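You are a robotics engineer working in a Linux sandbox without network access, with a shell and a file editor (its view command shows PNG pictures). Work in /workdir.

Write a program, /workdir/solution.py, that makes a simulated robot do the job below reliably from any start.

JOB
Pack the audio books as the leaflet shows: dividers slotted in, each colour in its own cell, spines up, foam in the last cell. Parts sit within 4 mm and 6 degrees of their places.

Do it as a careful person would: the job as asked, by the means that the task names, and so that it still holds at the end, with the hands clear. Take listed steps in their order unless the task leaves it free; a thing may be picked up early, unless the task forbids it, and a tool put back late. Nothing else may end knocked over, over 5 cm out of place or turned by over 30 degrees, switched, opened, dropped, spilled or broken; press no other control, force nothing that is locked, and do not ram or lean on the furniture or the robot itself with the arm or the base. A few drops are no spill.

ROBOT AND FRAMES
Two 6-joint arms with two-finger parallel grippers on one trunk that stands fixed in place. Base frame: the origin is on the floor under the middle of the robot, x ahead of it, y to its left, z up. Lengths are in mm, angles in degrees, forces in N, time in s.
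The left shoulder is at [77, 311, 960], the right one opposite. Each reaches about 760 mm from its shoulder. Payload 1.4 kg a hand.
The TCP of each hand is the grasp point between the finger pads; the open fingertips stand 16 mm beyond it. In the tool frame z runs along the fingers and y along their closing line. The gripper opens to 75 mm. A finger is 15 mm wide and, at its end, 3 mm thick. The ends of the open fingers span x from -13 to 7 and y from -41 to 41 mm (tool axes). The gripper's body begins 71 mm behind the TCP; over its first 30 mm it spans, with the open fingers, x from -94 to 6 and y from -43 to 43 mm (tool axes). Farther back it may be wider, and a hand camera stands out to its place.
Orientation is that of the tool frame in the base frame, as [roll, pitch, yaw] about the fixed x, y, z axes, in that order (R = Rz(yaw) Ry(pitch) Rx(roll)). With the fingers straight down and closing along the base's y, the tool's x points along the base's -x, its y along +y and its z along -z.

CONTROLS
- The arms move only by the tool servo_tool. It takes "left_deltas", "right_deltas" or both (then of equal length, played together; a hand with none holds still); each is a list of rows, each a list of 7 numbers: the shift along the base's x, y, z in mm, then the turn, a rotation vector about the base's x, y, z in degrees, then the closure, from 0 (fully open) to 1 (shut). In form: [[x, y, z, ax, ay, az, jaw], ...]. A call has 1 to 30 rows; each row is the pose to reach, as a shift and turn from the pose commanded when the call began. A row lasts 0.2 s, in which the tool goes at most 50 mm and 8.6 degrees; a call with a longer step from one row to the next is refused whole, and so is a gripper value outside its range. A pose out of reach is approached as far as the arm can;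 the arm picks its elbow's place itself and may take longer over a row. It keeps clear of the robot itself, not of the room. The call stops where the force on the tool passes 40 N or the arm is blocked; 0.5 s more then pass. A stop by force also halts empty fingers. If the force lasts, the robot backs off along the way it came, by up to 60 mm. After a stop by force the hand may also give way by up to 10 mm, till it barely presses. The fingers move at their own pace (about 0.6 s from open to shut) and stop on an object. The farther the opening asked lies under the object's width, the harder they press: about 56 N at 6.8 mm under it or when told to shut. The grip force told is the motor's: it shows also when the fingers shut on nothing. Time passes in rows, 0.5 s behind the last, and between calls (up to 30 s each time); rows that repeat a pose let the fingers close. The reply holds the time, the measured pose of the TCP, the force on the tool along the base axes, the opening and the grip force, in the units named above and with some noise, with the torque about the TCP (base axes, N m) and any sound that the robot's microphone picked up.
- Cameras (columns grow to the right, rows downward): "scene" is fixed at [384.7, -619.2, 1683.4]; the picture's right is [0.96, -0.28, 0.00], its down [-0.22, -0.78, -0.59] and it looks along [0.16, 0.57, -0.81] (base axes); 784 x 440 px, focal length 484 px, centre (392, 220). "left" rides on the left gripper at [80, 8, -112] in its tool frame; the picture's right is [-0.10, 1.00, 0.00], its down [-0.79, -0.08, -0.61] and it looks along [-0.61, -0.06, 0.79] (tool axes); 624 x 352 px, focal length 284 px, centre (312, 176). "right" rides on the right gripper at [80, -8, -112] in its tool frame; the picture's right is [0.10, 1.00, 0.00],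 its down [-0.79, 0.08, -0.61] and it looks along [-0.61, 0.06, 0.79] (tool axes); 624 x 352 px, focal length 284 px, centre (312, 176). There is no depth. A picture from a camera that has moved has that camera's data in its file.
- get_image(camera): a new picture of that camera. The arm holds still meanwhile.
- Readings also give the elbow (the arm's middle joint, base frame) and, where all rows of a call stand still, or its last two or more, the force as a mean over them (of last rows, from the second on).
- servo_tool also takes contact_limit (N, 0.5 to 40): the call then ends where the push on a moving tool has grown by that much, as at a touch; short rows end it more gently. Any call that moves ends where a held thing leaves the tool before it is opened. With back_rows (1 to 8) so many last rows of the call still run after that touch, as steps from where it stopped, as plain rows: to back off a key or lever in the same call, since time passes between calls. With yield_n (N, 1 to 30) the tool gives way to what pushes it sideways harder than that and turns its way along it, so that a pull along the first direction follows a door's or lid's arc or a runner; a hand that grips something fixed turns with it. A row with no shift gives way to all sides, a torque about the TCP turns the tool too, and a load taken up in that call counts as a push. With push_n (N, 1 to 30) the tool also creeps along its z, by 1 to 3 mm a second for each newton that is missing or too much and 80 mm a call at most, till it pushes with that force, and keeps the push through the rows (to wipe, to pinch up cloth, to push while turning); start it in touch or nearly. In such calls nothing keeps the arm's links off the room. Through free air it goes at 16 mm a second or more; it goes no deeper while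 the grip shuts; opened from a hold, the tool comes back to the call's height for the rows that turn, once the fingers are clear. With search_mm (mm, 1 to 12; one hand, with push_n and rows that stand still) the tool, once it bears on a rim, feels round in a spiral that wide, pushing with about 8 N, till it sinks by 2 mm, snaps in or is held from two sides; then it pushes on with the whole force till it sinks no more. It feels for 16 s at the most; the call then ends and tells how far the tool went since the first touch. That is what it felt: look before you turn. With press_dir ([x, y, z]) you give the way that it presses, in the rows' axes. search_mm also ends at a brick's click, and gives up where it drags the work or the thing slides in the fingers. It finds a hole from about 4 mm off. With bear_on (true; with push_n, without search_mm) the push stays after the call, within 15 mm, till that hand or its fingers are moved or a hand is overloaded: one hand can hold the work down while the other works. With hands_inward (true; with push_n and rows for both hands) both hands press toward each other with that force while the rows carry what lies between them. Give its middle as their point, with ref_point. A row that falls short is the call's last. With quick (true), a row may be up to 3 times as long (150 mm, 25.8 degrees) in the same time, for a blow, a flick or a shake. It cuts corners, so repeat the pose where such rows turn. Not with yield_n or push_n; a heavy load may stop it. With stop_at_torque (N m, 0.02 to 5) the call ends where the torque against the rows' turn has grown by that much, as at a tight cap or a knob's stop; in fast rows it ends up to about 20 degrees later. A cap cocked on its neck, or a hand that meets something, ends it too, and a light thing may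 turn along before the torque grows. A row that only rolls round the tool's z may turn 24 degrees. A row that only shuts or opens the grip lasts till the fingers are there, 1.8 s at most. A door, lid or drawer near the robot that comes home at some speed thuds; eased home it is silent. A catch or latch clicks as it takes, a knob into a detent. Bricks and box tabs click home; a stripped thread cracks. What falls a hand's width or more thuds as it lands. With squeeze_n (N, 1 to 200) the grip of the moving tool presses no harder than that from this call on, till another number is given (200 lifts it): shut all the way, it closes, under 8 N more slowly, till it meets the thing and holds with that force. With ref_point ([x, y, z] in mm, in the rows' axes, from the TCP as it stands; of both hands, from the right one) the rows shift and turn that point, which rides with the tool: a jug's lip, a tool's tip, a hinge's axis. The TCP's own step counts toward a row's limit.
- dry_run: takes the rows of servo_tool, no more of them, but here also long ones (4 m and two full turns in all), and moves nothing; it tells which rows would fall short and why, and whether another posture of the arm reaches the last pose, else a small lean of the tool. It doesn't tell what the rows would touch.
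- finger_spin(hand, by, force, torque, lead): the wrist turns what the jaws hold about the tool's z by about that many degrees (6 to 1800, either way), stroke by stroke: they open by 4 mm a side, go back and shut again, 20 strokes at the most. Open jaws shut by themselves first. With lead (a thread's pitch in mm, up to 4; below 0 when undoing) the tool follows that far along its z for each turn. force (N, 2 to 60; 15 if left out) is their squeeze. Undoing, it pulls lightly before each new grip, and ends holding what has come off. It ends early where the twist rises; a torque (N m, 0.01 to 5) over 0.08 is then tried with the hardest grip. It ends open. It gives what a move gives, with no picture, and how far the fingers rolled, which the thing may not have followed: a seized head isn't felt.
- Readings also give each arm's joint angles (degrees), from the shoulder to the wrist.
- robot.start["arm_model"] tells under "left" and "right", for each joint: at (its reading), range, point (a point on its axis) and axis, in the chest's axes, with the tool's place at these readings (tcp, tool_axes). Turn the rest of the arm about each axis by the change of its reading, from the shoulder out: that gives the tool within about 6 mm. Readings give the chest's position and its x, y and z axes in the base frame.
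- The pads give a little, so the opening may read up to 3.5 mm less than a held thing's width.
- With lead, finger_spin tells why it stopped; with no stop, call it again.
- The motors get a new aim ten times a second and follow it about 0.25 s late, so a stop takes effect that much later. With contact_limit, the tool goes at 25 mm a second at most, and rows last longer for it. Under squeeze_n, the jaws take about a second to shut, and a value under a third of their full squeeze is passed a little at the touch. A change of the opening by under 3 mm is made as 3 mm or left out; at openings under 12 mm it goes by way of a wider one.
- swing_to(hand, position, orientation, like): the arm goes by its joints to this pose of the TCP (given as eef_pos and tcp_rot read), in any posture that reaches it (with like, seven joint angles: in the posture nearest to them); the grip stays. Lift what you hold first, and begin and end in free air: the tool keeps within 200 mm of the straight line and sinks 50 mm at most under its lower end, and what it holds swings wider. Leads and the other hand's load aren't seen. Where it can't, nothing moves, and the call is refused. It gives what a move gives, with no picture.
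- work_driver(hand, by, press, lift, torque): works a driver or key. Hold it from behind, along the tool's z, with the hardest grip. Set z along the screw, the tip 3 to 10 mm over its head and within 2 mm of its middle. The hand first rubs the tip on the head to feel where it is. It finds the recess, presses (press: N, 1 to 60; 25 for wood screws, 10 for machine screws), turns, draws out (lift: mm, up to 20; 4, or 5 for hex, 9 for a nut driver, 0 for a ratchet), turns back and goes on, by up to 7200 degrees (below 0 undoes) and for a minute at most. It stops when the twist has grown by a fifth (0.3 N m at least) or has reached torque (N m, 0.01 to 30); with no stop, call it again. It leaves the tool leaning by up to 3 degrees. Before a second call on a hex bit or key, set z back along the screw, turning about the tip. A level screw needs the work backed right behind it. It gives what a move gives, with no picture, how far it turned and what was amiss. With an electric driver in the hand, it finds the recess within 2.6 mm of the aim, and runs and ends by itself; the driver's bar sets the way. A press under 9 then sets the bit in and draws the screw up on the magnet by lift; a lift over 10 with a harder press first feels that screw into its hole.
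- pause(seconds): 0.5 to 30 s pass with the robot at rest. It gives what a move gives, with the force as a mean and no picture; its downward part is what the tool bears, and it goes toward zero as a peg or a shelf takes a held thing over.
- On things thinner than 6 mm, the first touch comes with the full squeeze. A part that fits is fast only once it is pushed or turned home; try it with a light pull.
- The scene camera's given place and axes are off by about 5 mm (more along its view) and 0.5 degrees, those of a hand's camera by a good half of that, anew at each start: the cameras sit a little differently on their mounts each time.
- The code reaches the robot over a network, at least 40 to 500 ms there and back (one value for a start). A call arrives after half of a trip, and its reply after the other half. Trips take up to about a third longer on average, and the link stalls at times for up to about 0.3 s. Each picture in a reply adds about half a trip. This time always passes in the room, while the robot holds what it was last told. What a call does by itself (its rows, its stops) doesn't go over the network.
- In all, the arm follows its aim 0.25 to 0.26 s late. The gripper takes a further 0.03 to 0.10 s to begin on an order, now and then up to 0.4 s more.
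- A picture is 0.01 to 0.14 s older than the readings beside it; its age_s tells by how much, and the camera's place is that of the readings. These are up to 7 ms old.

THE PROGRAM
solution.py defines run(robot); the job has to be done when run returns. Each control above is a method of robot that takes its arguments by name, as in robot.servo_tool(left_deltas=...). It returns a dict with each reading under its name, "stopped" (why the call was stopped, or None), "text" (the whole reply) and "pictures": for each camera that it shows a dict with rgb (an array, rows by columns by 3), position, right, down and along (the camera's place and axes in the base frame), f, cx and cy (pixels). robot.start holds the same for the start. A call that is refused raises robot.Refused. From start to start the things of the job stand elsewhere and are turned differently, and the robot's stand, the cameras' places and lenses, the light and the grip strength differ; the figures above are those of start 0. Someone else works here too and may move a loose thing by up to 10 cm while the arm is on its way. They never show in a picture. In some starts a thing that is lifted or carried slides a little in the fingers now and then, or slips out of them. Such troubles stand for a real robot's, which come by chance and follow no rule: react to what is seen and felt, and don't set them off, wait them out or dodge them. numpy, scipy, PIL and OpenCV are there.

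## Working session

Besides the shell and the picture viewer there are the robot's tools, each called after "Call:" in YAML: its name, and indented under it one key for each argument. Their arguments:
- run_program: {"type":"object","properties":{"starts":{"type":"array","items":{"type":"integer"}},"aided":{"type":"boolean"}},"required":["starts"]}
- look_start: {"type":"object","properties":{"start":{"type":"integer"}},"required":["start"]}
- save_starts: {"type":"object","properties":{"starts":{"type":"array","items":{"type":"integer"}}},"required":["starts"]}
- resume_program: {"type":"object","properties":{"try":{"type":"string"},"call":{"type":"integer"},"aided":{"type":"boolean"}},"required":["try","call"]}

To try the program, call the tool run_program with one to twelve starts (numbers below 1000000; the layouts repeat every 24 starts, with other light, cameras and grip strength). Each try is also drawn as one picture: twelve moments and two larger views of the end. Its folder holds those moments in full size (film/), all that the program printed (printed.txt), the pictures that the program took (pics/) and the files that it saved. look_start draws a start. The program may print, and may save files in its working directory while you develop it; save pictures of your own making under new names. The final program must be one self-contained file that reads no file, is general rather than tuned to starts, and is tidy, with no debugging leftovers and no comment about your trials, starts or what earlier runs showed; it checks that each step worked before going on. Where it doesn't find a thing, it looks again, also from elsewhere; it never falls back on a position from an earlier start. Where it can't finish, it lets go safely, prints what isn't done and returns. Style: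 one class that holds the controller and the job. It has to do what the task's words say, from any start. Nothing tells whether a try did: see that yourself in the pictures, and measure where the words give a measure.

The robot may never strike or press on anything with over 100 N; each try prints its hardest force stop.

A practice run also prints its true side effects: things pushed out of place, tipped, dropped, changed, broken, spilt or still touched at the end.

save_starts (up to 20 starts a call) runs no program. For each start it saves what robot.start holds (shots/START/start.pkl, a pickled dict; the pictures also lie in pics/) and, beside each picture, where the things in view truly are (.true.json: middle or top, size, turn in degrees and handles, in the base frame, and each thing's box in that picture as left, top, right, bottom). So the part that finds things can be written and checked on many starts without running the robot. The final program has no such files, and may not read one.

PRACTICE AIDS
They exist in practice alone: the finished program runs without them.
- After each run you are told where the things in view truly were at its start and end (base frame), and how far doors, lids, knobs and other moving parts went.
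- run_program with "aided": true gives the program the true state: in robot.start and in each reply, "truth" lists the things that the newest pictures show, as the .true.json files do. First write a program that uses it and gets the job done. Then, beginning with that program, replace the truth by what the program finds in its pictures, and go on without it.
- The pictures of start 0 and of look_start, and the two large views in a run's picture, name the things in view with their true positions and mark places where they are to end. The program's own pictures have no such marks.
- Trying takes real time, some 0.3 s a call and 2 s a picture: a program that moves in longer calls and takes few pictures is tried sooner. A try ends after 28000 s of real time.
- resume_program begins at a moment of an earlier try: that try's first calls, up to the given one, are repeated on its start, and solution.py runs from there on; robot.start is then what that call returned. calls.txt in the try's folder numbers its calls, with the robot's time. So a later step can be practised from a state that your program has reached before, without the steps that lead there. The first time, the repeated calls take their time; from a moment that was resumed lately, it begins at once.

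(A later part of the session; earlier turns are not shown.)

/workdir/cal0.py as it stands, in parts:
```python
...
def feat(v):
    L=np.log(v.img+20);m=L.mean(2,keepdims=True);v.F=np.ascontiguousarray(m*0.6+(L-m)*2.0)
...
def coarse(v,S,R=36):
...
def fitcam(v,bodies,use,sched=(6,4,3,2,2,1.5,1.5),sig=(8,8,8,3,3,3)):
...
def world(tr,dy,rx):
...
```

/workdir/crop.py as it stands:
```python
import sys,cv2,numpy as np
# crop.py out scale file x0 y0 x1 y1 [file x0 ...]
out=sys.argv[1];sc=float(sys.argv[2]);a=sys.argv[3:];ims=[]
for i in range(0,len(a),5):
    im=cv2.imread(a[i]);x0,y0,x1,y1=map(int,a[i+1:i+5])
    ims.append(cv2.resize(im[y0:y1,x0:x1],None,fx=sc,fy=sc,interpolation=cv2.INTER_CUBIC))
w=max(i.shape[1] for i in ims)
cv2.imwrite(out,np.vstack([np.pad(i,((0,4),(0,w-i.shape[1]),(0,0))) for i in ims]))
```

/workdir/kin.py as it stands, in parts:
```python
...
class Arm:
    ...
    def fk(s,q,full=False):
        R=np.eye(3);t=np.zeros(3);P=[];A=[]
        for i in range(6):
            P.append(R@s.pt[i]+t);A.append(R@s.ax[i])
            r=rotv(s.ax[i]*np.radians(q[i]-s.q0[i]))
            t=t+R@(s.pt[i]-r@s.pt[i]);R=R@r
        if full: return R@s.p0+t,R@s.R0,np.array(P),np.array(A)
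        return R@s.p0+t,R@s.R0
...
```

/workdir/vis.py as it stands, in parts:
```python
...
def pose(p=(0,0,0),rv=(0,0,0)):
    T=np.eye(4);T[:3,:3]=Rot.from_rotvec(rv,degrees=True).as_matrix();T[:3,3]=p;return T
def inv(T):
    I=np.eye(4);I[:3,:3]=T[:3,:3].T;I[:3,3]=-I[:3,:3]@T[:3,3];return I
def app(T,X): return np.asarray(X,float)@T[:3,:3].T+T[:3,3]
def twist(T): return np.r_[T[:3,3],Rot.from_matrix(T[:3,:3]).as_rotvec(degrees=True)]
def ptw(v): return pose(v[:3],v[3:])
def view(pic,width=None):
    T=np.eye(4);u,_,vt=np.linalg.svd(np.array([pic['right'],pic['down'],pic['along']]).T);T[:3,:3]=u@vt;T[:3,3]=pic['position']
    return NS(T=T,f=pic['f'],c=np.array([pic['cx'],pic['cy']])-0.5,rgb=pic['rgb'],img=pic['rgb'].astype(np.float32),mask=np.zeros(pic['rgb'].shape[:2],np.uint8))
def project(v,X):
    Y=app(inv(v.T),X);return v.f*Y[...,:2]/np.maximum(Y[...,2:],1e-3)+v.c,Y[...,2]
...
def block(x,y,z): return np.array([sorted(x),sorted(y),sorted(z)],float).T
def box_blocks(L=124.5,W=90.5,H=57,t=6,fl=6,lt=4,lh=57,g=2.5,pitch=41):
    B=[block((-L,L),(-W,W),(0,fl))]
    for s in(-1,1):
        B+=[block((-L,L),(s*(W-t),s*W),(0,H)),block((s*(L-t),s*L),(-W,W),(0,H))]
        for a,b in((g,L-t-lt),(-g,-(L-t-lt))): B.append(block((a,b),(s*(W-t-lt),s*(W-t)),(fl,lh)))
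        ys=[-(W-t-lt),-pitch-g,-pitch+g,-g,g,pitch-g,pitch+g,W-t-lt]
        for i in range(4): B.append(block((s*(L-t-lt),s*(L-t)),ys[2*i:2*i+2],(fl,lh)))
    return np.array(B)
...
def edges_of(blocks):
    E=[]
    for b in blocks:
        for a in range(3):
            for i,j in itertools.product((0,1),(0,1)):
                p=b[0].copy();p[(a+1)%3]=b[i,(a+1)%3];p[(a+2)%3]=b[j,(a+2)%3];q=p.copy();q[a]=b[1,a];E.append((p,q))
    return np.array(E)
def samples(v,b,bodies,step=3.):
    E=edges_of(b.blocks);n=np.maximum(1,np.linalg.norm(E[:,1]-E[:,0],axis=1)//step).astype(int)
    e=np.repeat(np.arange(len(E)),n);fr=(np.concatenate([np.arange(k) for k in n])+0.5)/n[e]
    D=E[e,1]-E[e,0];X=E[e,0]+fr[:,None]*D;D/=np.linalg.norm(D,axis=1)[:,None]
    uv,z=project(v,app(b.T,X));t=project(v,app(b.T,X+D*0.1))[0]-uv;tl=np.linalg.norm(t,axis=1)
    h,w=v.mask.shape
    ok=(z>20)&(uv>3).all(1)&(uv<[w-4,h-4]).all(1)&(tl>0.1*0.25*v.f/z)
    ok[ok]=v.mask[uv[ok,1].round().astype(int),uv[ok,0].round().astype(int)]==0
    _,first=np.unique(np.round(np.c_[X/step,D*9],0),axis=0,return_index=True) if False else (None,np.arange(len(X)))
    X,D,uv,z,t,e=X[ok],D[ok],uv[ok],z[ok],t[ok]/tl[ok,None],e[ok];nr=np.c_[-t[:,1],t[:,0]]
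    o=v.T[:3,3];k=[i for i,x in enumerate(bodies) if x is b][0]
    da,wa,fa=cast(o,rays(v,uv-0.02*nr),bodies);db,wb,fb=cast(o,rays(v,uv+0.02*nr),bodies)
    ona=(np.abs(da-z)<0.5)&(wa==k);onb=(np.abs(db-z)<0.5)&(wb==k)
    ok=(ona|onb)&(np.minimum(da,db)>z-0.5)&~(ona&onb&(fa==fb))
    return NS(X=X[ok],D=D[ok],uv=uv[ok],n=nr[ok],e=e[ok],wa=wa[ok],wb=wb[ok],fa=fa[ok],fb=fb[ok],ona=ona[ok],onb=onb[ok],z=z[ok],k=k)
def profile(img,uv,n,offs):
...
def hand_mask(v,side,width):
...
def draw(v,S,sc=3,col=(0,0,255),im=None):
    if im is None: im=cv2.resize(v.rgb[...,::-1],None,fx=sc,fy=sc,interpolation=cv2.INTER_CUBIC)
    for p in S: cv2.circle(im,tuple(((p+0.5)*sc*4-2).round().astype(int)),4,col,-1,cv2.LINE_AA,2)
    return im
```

View /workdir/v/a.png

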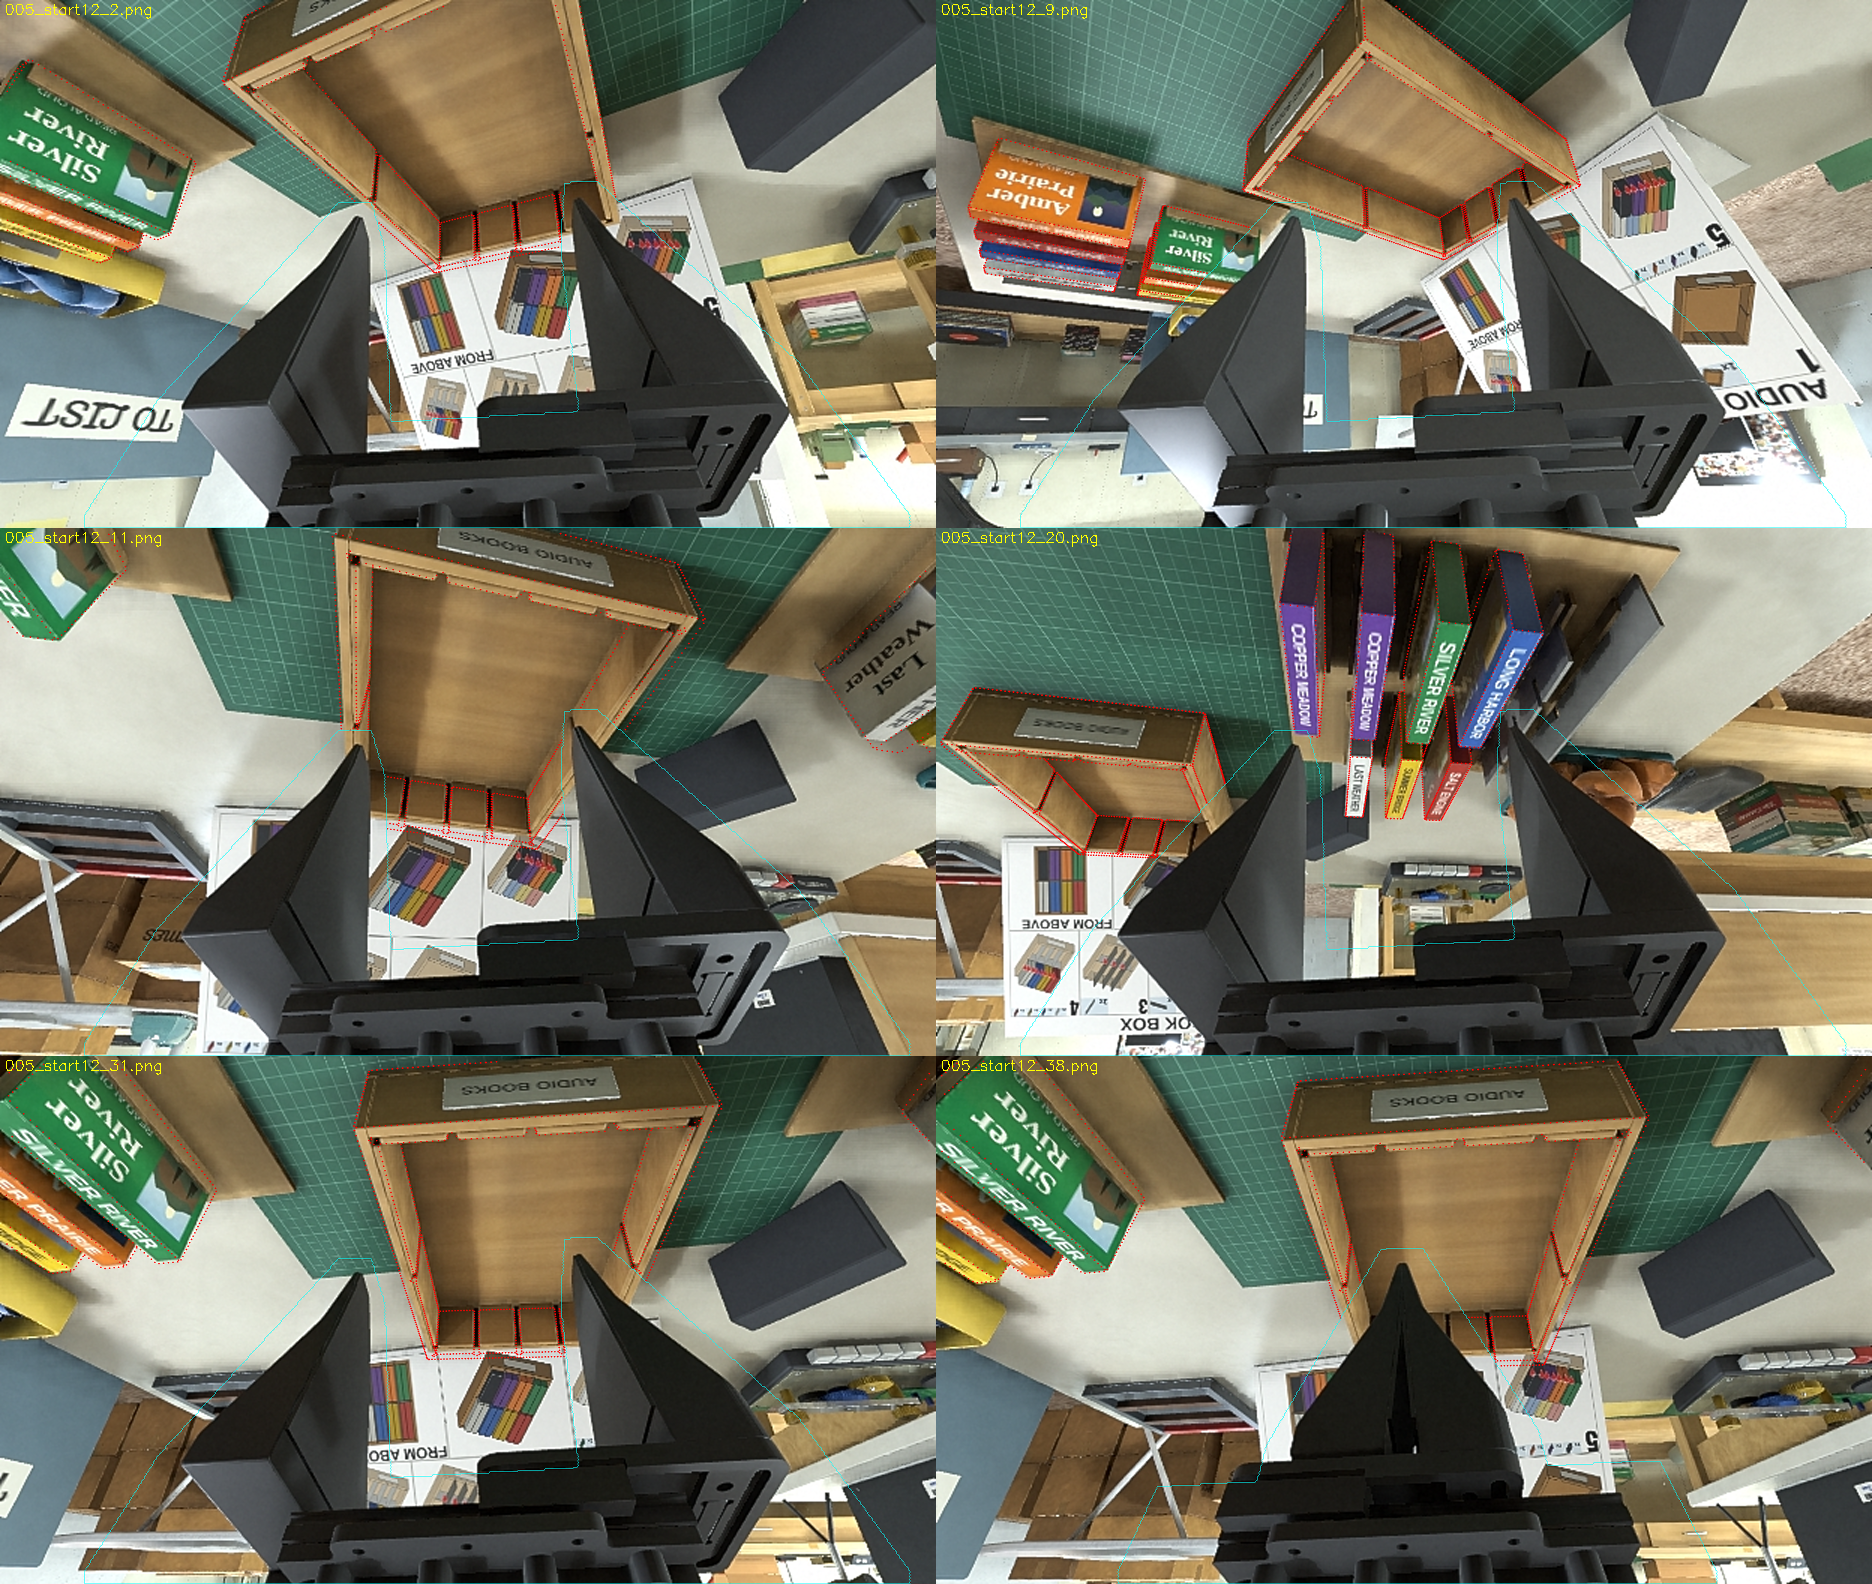

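```bash
cd /workdir; cat > t1.py <<'EOF'
from vis import *
d=pickle.load(open(f'runs/005_start12/log.pkl','rb'))
c,r,rr=d['log'][31];im=r['pictures'][c]['rgb'][...,::-1]
a=cv2.resize(im[0:210,225:495],None,fx=6,fy=6,interpolation=cv2.INTER_CUBIC)
cv2.imwrite('v/a.png',a)
EOF
python3 t1.py
```

```text
(no output)
```

View /workdir/v/a.png

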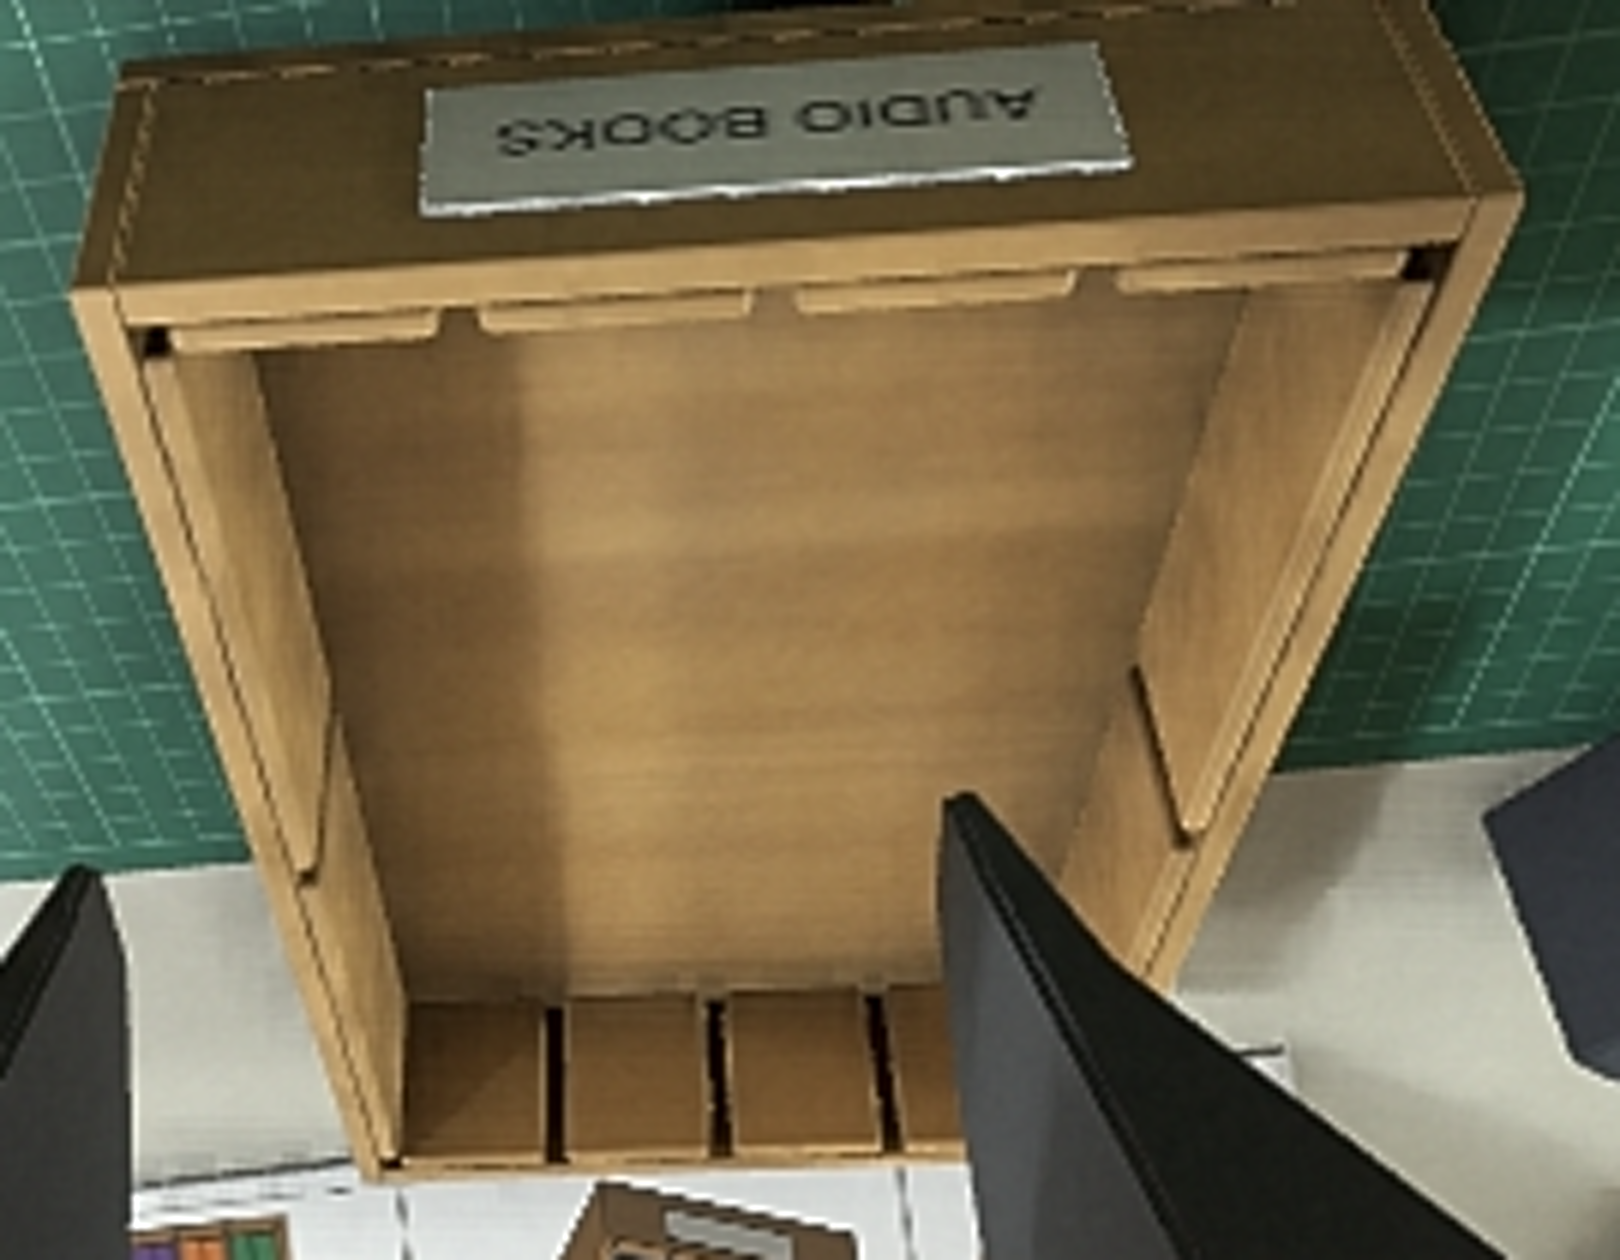

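```bash
cd /workdir; cat > t1.py <<'EOF'
from vis import *
from scipy.optimize import least_squares
np.set_printoptions(precision=2,suppress=True,linewidth=200)
d=pickle.load(open(f'runs/005_start12/log.pkl','rb'))
c,r,rr=d['log'][31];v=view(r['pictures'][c]);T0=inv(pose([582,74,740],[0,0,-4]))@v.T
def P(H,fl,t,lt,g,pit,L=124.5,W=90.5):
    return [((-L,-W,0),(122,63)),((-L,-W,H),(72,290)),((-L,W,H),(1525,190)),((L,-W,H),(367,1183)),((-L+t,-W+t,H),(125,327)),((-L+t,W-t,H),(1460,240)),((L-t,-W+t,H),(385,1168)),
    ((-L+t,-pit-g,H),(437,310)),((-L+t,-pit+g,H),(478,307)),((-L+t,-g,H),(753,289)),((-L+t,g,H),(797,286)),((-L+t,pit-g,H),(1075,268)),((-L+t,pit+g,H),(1120,265)),
    ((L-t-lt,-W+t+lt,fl),(408,1003)),((L-t-lt,-W+t+lt,H),(403,1150)),((L-t,-pit,H),(556,1164)),((L-t,0,H),(720,1161)),((L-t,pit,H),(890,1158)),((0,-W+t,H),(298,878)),((0,W-t,H),(1200,840)),
    ((-L+t+lt,-W+t+lt,H),(175,353)),((-L+t+lt,W-t-lt,H),(1398,275)),((L-t,0,fl),(716,1000)),((L-t,-pit,fl),(555,1008))]
for free in([],[0,1,2,3,4,5],[0,1,2,3,4,5,6]):
    def res(x):
        p=np.array([57,6,6,4,2.5,41,284.]);p[free]+=x[6:];v.T=T0@ptw(x[:6]);v.f=p[6]
        Q=P(*p[:6]);X=np.array([a for a,b in Q]);U=np.array([b for a,b in Q])/6+[225-.5,-.5]
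        res.p=p;return (project(v,X)[0]-U).ravel()
    s=least_squares(res,np.zeros(6+len(free)));r_=res(s.x);print(s.x[:6],res.p,r_.std());print(r_)
EOF
python3 t1.py
```

```text
[ -5.04  -3.08 -11.85  -2.88  -0.91  -1.23] [ 57.    6.    6.    4.    2.5  41.  284. ] 0.7909089494162754
[ 0.94 -1.38  0.06  0.14 -0.84  0.59 -0.33  0.4   0.89  0.35 -1.58  0.41  0.03  0.91  0.29 -0.19 -0.19 -0.11  0.26 -0.14 -0.56 -0.07  0.51 -0.18 -0.32 -0.12 -0.19 -1.39 -0.69  2.56  0.52  0.63  0.87
  0.22  0.56 -0.2  -0.17  0.54  0.4   0.23 -1.22  0.12  1.36 -0.2  -0.42 -1.48  0.4  -1.79]
[-4.93 -7.9  -9.27 -3.28 -0.91 -1.3 ] [ 53.29   7.02   6.     4.87   2.76  40.84 284.  ] 0.4397135656521118
[ 0.    0.   -0.42 -0.2  -0.09  0.5  -0.49 -0.4   0.47  0.02 -0.93  0.33 -0.13  0.13 -0.03 -0.45  0.19 -0.4  -0.02 -0.33 -0.13 -0.29  0.27 -0.3   0.17 -0.27  0.04 -0.08 -0.34  1.49  0.48 -0.12  0.73
 -0.48  0.33 -0.86 -0.38  0.05  0.49 -0.06 -0.27  0.69  0.36  0.82 -0.33  0.23  0.43 -0.13]
[-4.78 -7.16 -6.26 -3.24 -0.95 -1.31] [ 53.8    7.19   5.96   4.87   2.76  40.86 279.74] 0.41935586550317844
[ 0.22  0.05 -0.43 -0.17  0.03  0.4  -0.26 -0.47  0.41  0.05 -0.81  0.24  0.05  0.09 -0.09 -0.45  0.12 -0.4  -0.06 -0.35 -0.17 -0.32  0.29 -0.35  0.2  -0.33  0.22 -0.08 -0.19  1.47  0.46 -0.14  0.53
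 -0.49 -0.05 -0.85 -0.22  0.25  0.05  0.19 -0.32  0.74  0.44  0.78 -0.54  0.25  0.42 -0.13]
```

```bash
cd /workdir; python3 - <<'EOF'
import re
s=open('vis.py').read()
s=s.replace("def box_blocks(L=124.5,W=90.5,H=57,t=6,fl=6,lt=4,lh=57,g=2.5,pitch=41):\n    B=[block((-L,L),(-W,W),(0,fl))]","def box_blocks(L=124.5,W=90.5,H=57,t=6,fl=9,lt=4.5,lh=57,g=2.7,pitch=41,z0=2.5):\n    B=[block((-L,L),(-W,W),(z0,fl))]")
s=s.replace("(s*(W-t),s*W),(0,H)),block((s*(L-t),s*L),(-W,W),(0,H))","(s*(W-t),s*W),(z0,H)),block((s*(L-t),s*L),(-W,W),(z0,H))")
s=s.replace("X,D,uv,z,t,e=X[ok],D[ok],uv[ok],z[ok],t[ok]/tl[ok,None],e[ok];","X,D,uv,z,t,e,fr=X[ok],D[ok],uv[ok],z[ok],t[ok]/tl[ok,None],e[ok],fr[ok];")
s=s.replace("return NS(X=X[ok],","return NS(fr=fr[ok],X=X[ok],")
s=s.replace("    _,first=np.unique(np.round(np.c_[X/step,D*9],0),axis=0,return_index=True) if False else (None,np.arange(len(X)))\n","")
open('vis.py','w').write(s)
EOF
cat > cal1.py <<'EOF'
from cal0 import *
import sys
run,dy=sys.argv[1],int(sys.argv[2])
d=pickle.load(open(f'runs/{run}/log.pkl','rb'));B=world(d['start']['truth'],dy,395);out=[]
rng=np.random.default_rng(0)
for i,(c,r,rr) in enumerate(d['log']):
    if c=='scene': continue
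    v=view(r['pictures'][c]);feat(v);hand_mask(v,c,rr[c+'_gripper_width']);T0=v.T.copy()
    S=[samples(v,b,B) for b in B];sc=coarse(v,S);f=fitcam(v,B,B,sched=(10,8,6,4,3,3,2,2,1.5,1.5))
    out.append((i,c,T0,v.T,f.H,f.inl,rr));
    cv2.imwrite(f'v/{run}_{i}.png',draw(v,f.uv))
print(run,np.array([o[5] for o in out]))
pickle.dump(out,open(f'v/{run}.pkl','wb'))
EOF
export OMP_NUM_THREADS=1 OPENBLAS_NUM_THREADS=1; (python3 cal1.py 005_start12 50 & python3 cal1.py 005_start8 0; wait)
cat > cal2.py <<'EOF'
from cal0 import *
from kin import Arm
from scipy.optimize import least_squares
def mount(side):
    sg=1 if side=='left' else -1
    M=np.eye(4);u,_,vt=np.linalg.svd(np.array([[-.1*sg,1,0],[-.79,-.08*sg,-.61],[-.61,-.06*sg,.79]]).T);M[:3,:3]=u@vt;M[:3,3]=[80,8*sg,-112];return M
def tcp(r,s):
    T=np.eye(4);T[:3,3]=r[s+'_eef_pos'];T[:3,:3]=Rot.from_euler('xyz',r[s+'_tcp_rot'],degrees=True).as_matrix();return T
def jac(arm,q,p):
    _,_,P,A=arm.fk(q,True);return np.vstack([np.cross(A,p-P).T*np.pi/180,A.T]),P,A
if __name__=='__main__':
 for run in['005_start12','005_start8']:
  d=pickle.load(open(f'runs/{run}/log.pkl','rb'));out=pickle.load(open(f'v/{run}.pkl','rb'))
  for side in['left','right']:
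    arm=Arm(d['start'],side);O=[o for o in out if o[1]==side]
    Q=[np.array(o[6][side+'_joint angles'])[arm.idx] for o in O]
    def pred(x,o,q):
        def F(q):
            p,R=arm.fk(q);T=np.eye(4);T[:3,:3]=R;T[:3,3]=p;return T
        return F(q+x[:6])@inv(F(q))@o[2]@ptw(x[6:12])
    def res(x):
        return np.r_[np.concatenate([twist(inv(pred(x,o,q))@o[3])*[1,1,1,4,4,4] for o,q in zip(O,Q)]),x[:6]/3,x[6:9]/3,x[9:12]/.3]
    s=least_squares(res,np.zeros(12),loss='soft_l1');print(run,side,s.x)
    r=s.fun[:-12].reshape(-1,6)/[1,1,1,4,4,4];print(' mad',np.median(np.abs(r),0))
    if side=='left' and run.endswith('12'):
        for o,q,a in zip(O,Q,r): print(o[0],round(o[5],2),q,a)
EOF
python3 cal2.py
```

```text
005_start8 [0.69 0.62 0.67 0.68 0.74 0.63 0.7  0.67 0.67 0.67 0.72 0.63 0.72 0.76 0.67 0.65 0.75 0.67 0.59 0.73 0.81 0.74 0.66 0.77 0.72 0.59 0.69 0.71 0.72 0.7  0.73 0.72 0.7  0.75 0.74 0.72 0.72 0.72 0.75
 0.73 0.72 0.7  0.77 0.7  0.76 0.65 0.64 0.68 0.78 0.67 0.76 0.76 0.77 0.77 0.75 0.76 0.69 0.8  0.72 0.75 0.75 0.75 0.81 0.64 0.75 0.73 0.73 0.72 0.74 0.74 0.73 0.74 0.71 0.7  0.71 0.74]
005_start12 [0.7  0.73 0.62 0.74 0.77 0.53 0.7  0.71 0.75 0.52 0.69 0.74 0.78 0.6  0.74 0.73 0.74 0.81 0.76 0.78 0.71 0.81 0.83 0.78 0.78 0.77 0.72 0.6  0.72 0.49 0.61 0.7  0.72 0.56 0.58 0.74 0.73 0.73 0.45
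 0.6  0.58 0.49 0.43 0.62 0.44 0.54 0.6  0.45 0.65 0.49 0.43 0.46 0.6  0.66 0.56 0.59 0.59 0.7  0.65 0.53 0.67 0.56 0.61 0.51 0.62 0.62 0.63 0.62 0.63 0.63 0.63 0.61 0.62 0.62 0.6  0.61]
005_start12 left [  0.49  -1.82   2.28  -3.88  -0.16   0.51  -2.44  -2.13 -11.57  -0.06   0.22   0.26]
 mad [3.03 2.29 0.99 0.26 0.27 0.14]
1 0.7 [ 20.   26.2  96.8  31.6  84.7 -10.2] [-0.24  1.33  0.75 -0.07  0.19 -0.09]
2 0.73 [22.6 30.  82.3 44.8 89.9  0.8] [ 0.93  2.74 -1.38  0.26  0.04  0.14]
3 0.62 [ 19.   58.   36.2  75.7  79.3 -48.7] [ 0.46  3.61  4.98  0.27 -0.12  0.68]
4 0.74 [ 19.3  47.2  63.   51.7  85.4 -11.6] [-0.03 -3.7  -0.87 -0.02  0.06 -0.06]
5 0.77 [  4.3  31.3  68.8  70.1  69.3 -62.5] [-6.65  3.65  0.39  0.21  0.36  0.49]
6 0.53 [ 35.7  46.1  45.5  79.6 103.8  58.8] [22.15 -6.02  2.32 -0.32 -2.   -2.44]
7 0.7 [32.9 29.  73.7 64.6 99.3 33.3] [-1.26 -1.94 -0.09 -0.25  0.03 -0.13]
8 0.71 [20.1 27.7 86.3 41.4 87.1 -7. ] [-1.    0.45  0.36 -0.21  0.14 -0.01]
9 0.75 [  9.5  18.1  90.2  52.8  74.6 -36.7] [-4.31  6.14 -0.13  0.31  0.33  0.25]
10 0.52 [27.1 35.6 78.4 47.1 98.3 23.6] [ 5.25  7.56  9.82  0.85 -0.4  -0.06]
11 0.69 [ 30.5  43.4  60.2  64.5 100.6  42.5] [ 6.52 -2.75  1.    0.07 -0.29 -0.29]
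12 0.74 [19.9 20.7 91.3 44.8 89.2 -2.1] [-0.99 -0.17 -0.56 -0.6   0.1   0.08]
13 0.78 [23.7 47.1 45.  78.3 91.   7.1] [-0.75 -3.09 -0.79 -0.08  0.26 -0.01]
14 0.6 [  8.6  53.3  42.1  73.6  74.3 -57.2] [-0.85 -0.13  5.11  0.48 -0.67  0.15]
15 0.74 [ 13.   11.5 101.6  44.4  78.5 -23.2] [-3.4   5.12 -0.66  0.18  0.5  -0.  ]
16 0.73 [ 16.9  17.7  93.   45.6  79.7 -21.9] [-4.04  4.56 -0.11  0.06  0.58  0.08]
17 0.74 [ -9.5  19.1 104.9  52.9  89.1 -18.4] [ 5.69 -0.37 -1.51 -0.32 -0.31 -0.36]
18 0.81 [ -0.5 -20.  133.6  45.6  93.1   9.2] [ 4.58  6.66 -4.34 -0.56 -0.09 -0.45]
19 0.76 [ -9.3  -3.6 111.5  67.3  89.4  -9.1] [ 6.2   3.66 -2.53 -0.2  -0.36 -0.34]
20 0.78 [ -5.6 -26.5 138.9  47.9  92.8   7.7] [ 5.38  6.87 -5.47 -0.62 -0.09 -0.48]
21 0.71 [-17.2   9.7 110.   54.   83.1 -48.5] [-1.49 -0.57 -3.45 -0.58  0.75  0.57]
22 0.81 [ -4.1   7.8 108.1  59.9  88.7  -5. ] [ 6.41  2.04 -0.2  -0.13 -0.42 -0.68]
23 0.83 [-18.9  17.4  89.2  73.2  88.1 -78.4] [-2.62 -1.89 -1.43 -0.4   0.16  0.22]
24 0.78 [ -5.6  37.5  73.   73.8  95.3 -58.8] [-4.03 -4.86  1.4  -0.52  0.34 -0.13]
25 0.78 [ -6.5  -2.9 122.   54.9  92.6  28. ] [ 8.61  2.54 -0.98 -0.73 -0.49 -0.73]
26 0.77 [ -2.5   2.5 116.5  51.1  92.4  12.7] [ 6.2   0.74 -1.82 -0.92 -0.09 -0.53]
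27 0.72 [31.5 36.  72.4 56.3 98.  27.6] [ 0.68 -0.84  0.03  0.08  0.04 -0.05]
28 0.6 [31.3 37.5 69.6 57.3 98.  27.6] [ 2.65  6.69  9.59  0.91 -0.57  0.14]
29 0.72 [32.  36.2 73.5 56.1 98.  28. ] [ 0.57 -0.95  0.42  0.17  0.11  0.  ]
30 0.49 [31.  36.2 73.2 56.1 98.  27.3] [-7.52 -4.77  1.03 -0.37  0.94  1.41]
31 0.61 [32.2 36.7 71.  56.9 98.1 28.3] [ 4.3   6.7  10.28  0.82 -0.46  0.02]
32 0.7 [31.9 36.7 70.6 58.  98.1 28.1] [-0.41 -1.7  -0.3   0.12 -0.06  0.11]
33 0.72 [31.8 36.6 72.8 55.6 98.2 28.2] [-0.32 -1.57 -0.25  0.12 -0.1   0.09]
34 0.56 [31.8 36.6 72.2 56.4 98.2 28.1] [-5.69 -1.93  1.46  0.28  0.84  0.72]
35 0.58 [31.8 36.6 72.2 56.4 98.2 28.1] [-6.19 -0.46  2.25  0.63  1.02  0.71]
36 0.74 [31.8 36.6 72.1 56.4 98.2 28.1] [-0.07 -1.54 -0.27  0.15 -0.07  0.06]
37 0.73 [31.8 36.6 72.1 56.4 98.2 28.1] [-0.07 -1.49 -0.17  0.18 -0.07  0.05]
38 0.73 [31.9 36.6 72.1 56.4 98.2 28.1] [-0.03 -1.48 -0.19  0.17 -0.05  0.06]
005_start12 right [ 0.82  0.05  0.22 -1.04  1.57  0.84  0.58  1.98 -2.08 -0.68 -0.22 -0.15]
 mad [1.11 0.81 0.71 0.19 0.16 0.19]
005_start8 left [-0.52 -0.67  0.99 -0.66 -1.05  4.92  3.09 -2.55 -2.44 -0.25 -0.23 -0.34]
 mad [0.63 0.9  0.58 0.2  0.13 0.11]
005_start8 right [ 0.05 -0.26  1.01 -1.45 -0.88 -2.08  2.66  1.   -2.66  0.08 -0.18 -0.27]
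 mad [0.75 0.82 0.48 0.12 0.1  0.25]
```

```bash
cd /workdir; cat > cal3.py <<'EOF'
from cal0 import *
import sys
from scipy.optimize import least_squares
names=['H','t','fl','lt','lh','g','pitch','z0','L','W'];p0=np.array([57,6,9,4.5,57,2.7,41,2.5,124.5,90.5])
def blocks(p): return box_blocks(**dict(zip(names,p)))
def go(run,side,thr):
    d=pickle.load(open(f'runs/{run}/log.pkl','rb'));out=pickle.load(open(f'v/{run}.pkl','rb'));B=world(d['start']['truth'],50 if '12' in run else 0,395)
    V=[]
    for i,c,T0,T,H,inl,rr in out:
        if c==side and inl>thr and (i%38<=16 or i%38 in(27,33)) and i%38>0:
            v=view(d['log'][i][1]['pictures'][c]);feat(v);hand_mask(v,c,rr[c+'_gripper_width']);v.T=T;V.append(v)
    p=p0.copy();free=[1,2,3,5,6,7,8];ex=np.zeros(4)
    for it in range(4):
        B[0].blocks=blocks(p);E0=edges_of(B[0].blocks);dE=[(edges_of(blocks(p+0.01*np.eye(10)[k]))-E0)/0.01 for k in free]
        Hs=0;bs=0;tot=[]
        for v in V:
            f=fitcam(v,B,B[:1],sched=(2,1.5,1.5),sig=(99,)*6);s=f.S[0];tot.append(f.inl)
            Y=app(inv(v.T),f.X);n=f.n;a=v.f/Y[:,2:]*np.c_[n,-(n*Y[:,:2]).sum(1)/Y[:,2]]
            J=-np.c_[a,np.cross(Y,a)*np.pi/180]
            R=(inv(v.T)@B[0].T)[:3,:3];xy=Y[:,:2]/Y[:,2:]
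            G=np.array([((dd[s.e,0]+s.fr[:,None]*(dd[s.e,1]-dd[s.e,0]))@R.T*a).sum(1) for dd in dE]).T
            G=np.c_[G,(xy*n).sum(1),n,v.f*(xy*n).sum(1)*(xy**2).sum(1)*0.01]
            w=f.w[:,None];K=np.linalg.solve(J.T@(J*w),J.T@(G*w));G2=G-J@K
            Hs=Hs+G2.T@(G2*w);bs=bs+G2.T@(f.w*f.r)
        nf=len(free);dx=np.linalg.solve(Hs[:nf,:nf],bs[:nf]);full=np.linalg.solve(Hs,bs);p[free]+=dx*1.5
    print(run,side,len(V),np.mean(tot).round(2),dict(zip(names,p.round(2).tolist())),'df,dcx,dcy,k1%',full[nf:])
    for k in(0,3): cv2.imwrite(f'v/g_{run}_{side}{k}.png',draw(V[k],samples(V[k],B[0],B).uv,sc=4))
run=sys.argv[1]
go(run,'left',0.66);go(run,'right',0.58 if '12' in run else 0.66)
EOF
export OMP_NUM_THREADS=1 OPENBLAS_NUM_THREADS=1; (python3 cal3.py 005_start12 & python3 cal3.py 005_start8; wait); python3 crop.py v/a.png 1 v/g_005_start12_left0.png 500 0 2000 1000 v/g_005_start8_right0.png 500 0 2000 1000
```

```text
005_start12 left 14 0.86 {'H': 57.0, 't': 5.95, 'fl': 11.18, 'lt': 4.51, 'lh': 57.0, 'g': 2.51, 'pitch': 40.8, 'z0': 3.18, 'L': 123.7, 'W': 90.5} df,dcx,dcy,k1% [-0.78 -0.49  0.19 -0.5 ]
005_start12 right 9 0.7 {'H': 57.0, 't': 6.38, 'fl': 10.59, 'lt': 4.58, 'lh': 57.0, 'g': 2.24, 'pitch': 40.79, 'z0': 3.59, 'L': 123.55, 'W': 90.5} df,dcx,dcy,k1% [-1.67 -0.82 -0.59 -0.49]
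005_start8 left 14 0.82 {'H': 57.0, 't': 5.92, 'fl': 10.54, 'lt': 4.36, 'lh': 57.0, 'g': 2.19, 'pitch': 40.76, 'z0': 3.16, 'L': 124.1, 'W': 90.5} df,dcx,dcy,k1% [-1.55 -0.16 -0.64 -0.45]
005_start8 right 16 0.84 {'H': 57.0, 't': 5.9, 'fl': 11.16, 'lt': 4.57, 'lh': 57.0, 'g': 2.46, 'pitch': 41.05, 'z0': 2.96, 'L': 123.73, 'W': 90.5} df,dcx,dcy,k1% [-0.21 -0.56  1.29 -0.48]
```

View /workdir/v/a.png

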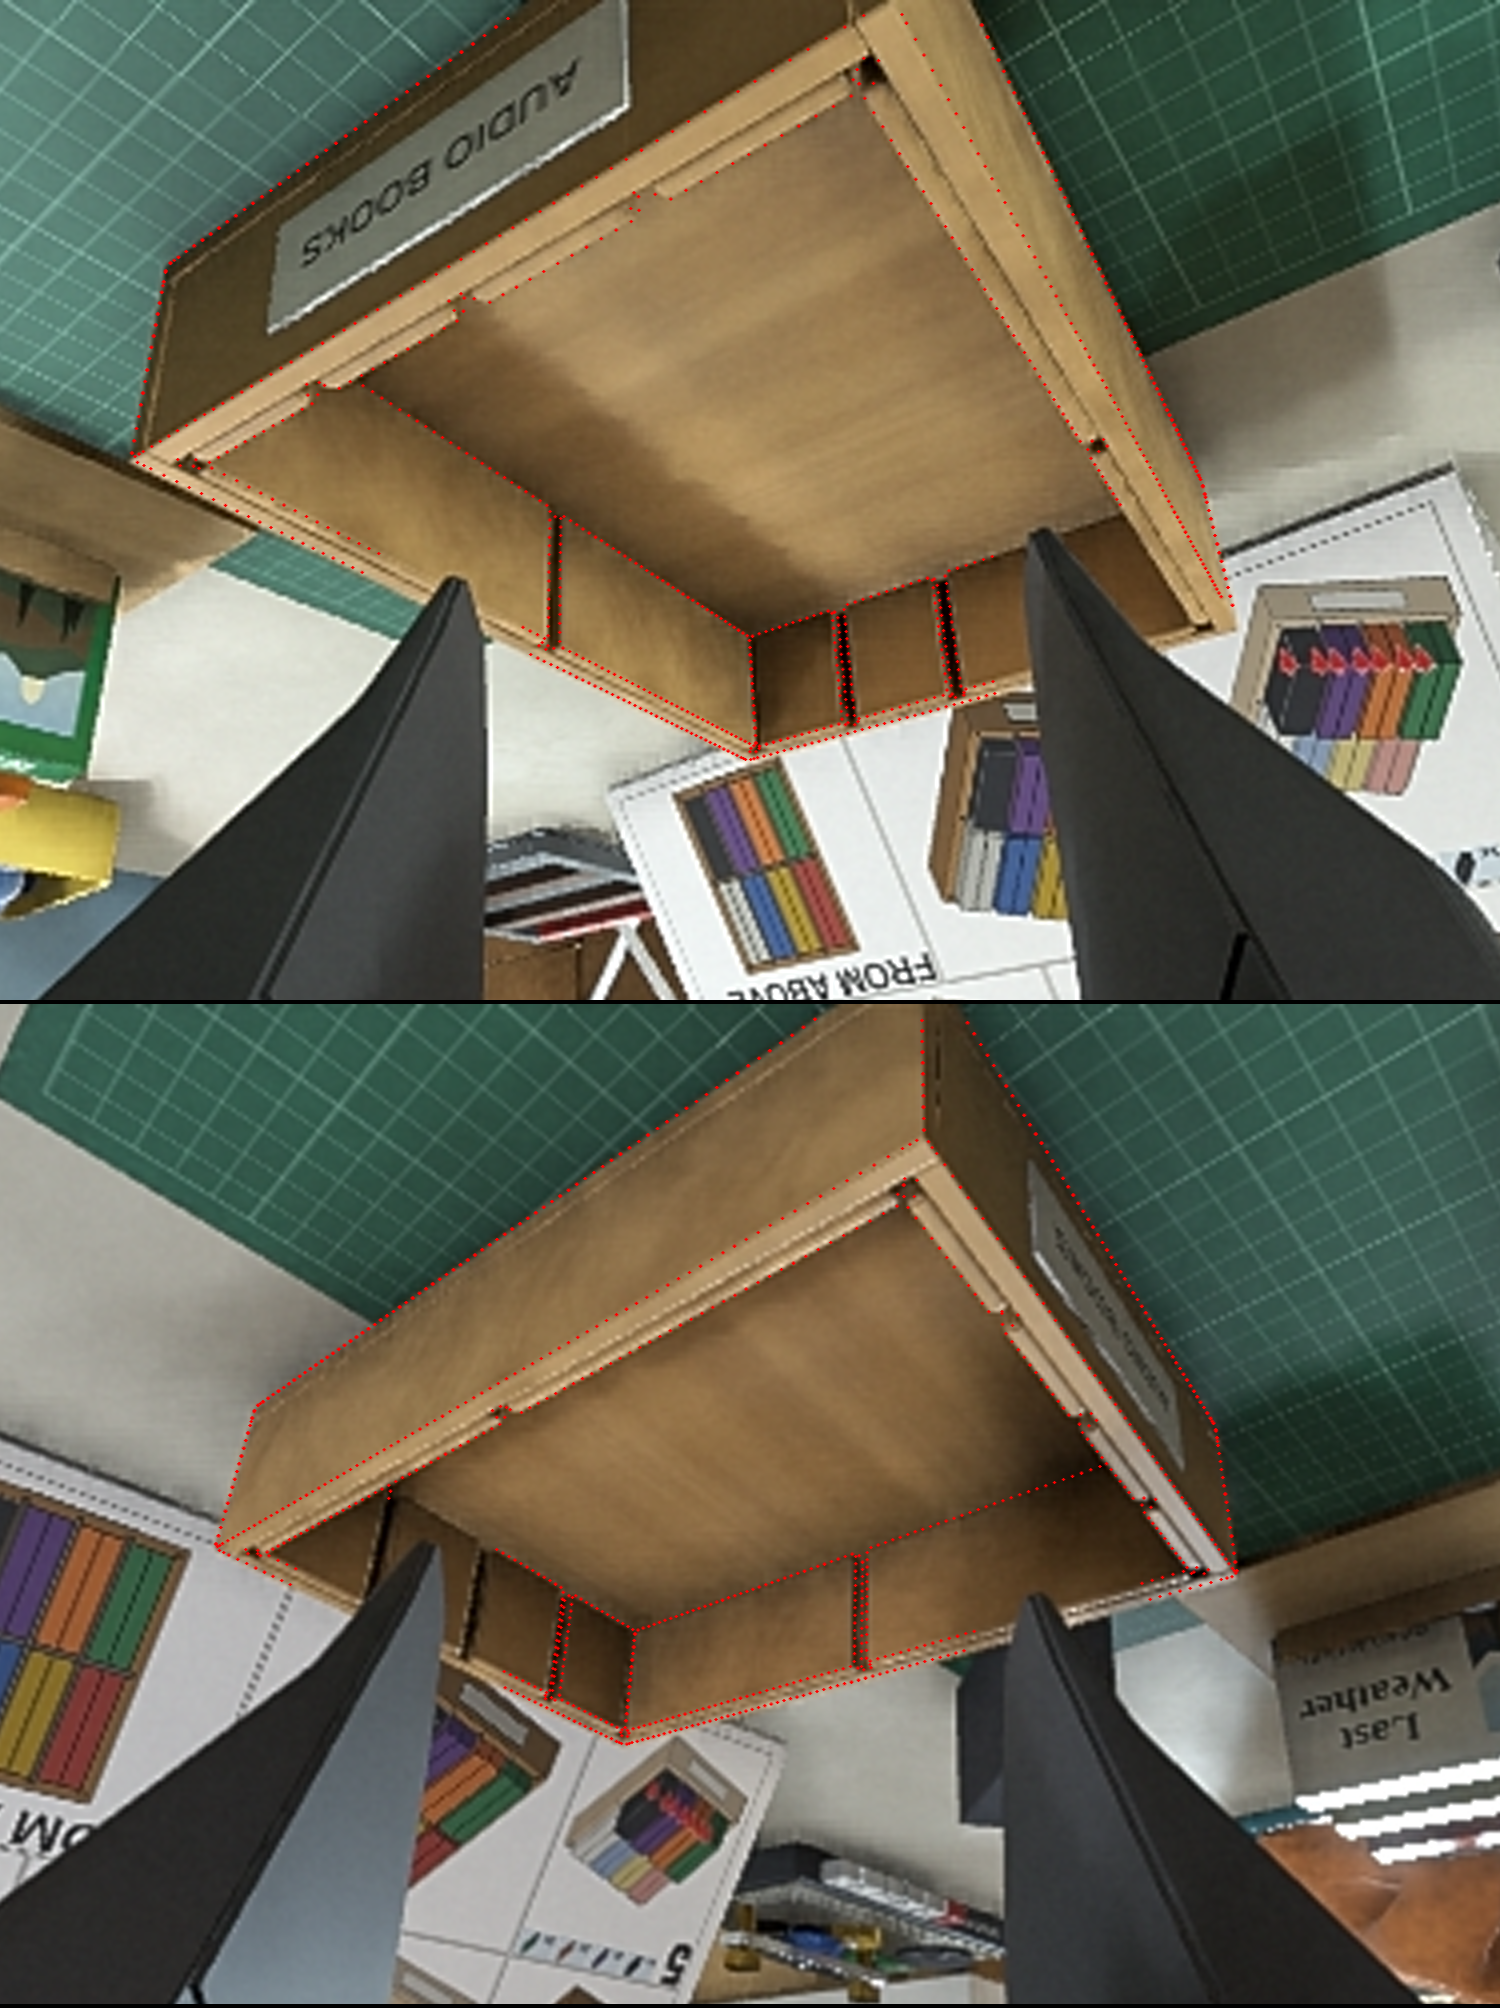

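```bash
cd /workdir; cat > rect.py <<'EOF'
from cal0 import *
def rect(v,z,x0,x1,y0,y1,s=3):
    X,Y=np.meshgrid(np.arange(x0,x1,1/s),np.arange(y1,y0,-1/s))
    uv,d=project(v,np.stack([X,Y,np.full_like(X,z)],-1))
    im=cv2.remap(v.rgb[...,::-1],uv[...,0].astype(np.float32),uv[...,1].astype(np.float32),cv2.INTER_CUBIC)
    im=(255*(im/255.)**0.7).astype(np.uint8)
    for x in range(int(np.ceil(x0/20)*20),int(x1),20):
        cv2.line(im,(int((x-x0)*s),0),(int((x-x0)*s),12),(0,0,255));cv2.putText(im,str(x),(int((x-x0)*s)-12,24),0,.4,(0,0,255))
    for y in range(int(np.ceil(y0/20)*20),int(y1),20):
        cv2.line(im,(0,int((y1-y)*s)),(12,int((y1-y)*s)),(0,0,255));cv2.putText(im,str(y),(14,int((y1-y)*s)+4),0,.4,(0,0,255))
    return im
if __name__=='__main__':
    run='005_start8'
    d=pickle.load(open(f'runs/{run}/log.pkl','rb'));out={o[0]:o for o in pickle.load(open(f'v/{run}.pkl','rb'))}
    def V(i):
        v=view(d['log'][i][1]['pictures'][out[i][1]]);v.T=out[i][3];return v
    a=np.hstack([rect(V(i),746,230,550,170,480,2) for i in(18,20,23)])
    b=np.hstack([rect(V(i),746,230,550,-420,-110,2) for i in(55,57,60)])
    cv2.imwrite('v/a.png',np.vstack([a,b]))
EOF
python3 rect.py
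```

```text
(no output)
```

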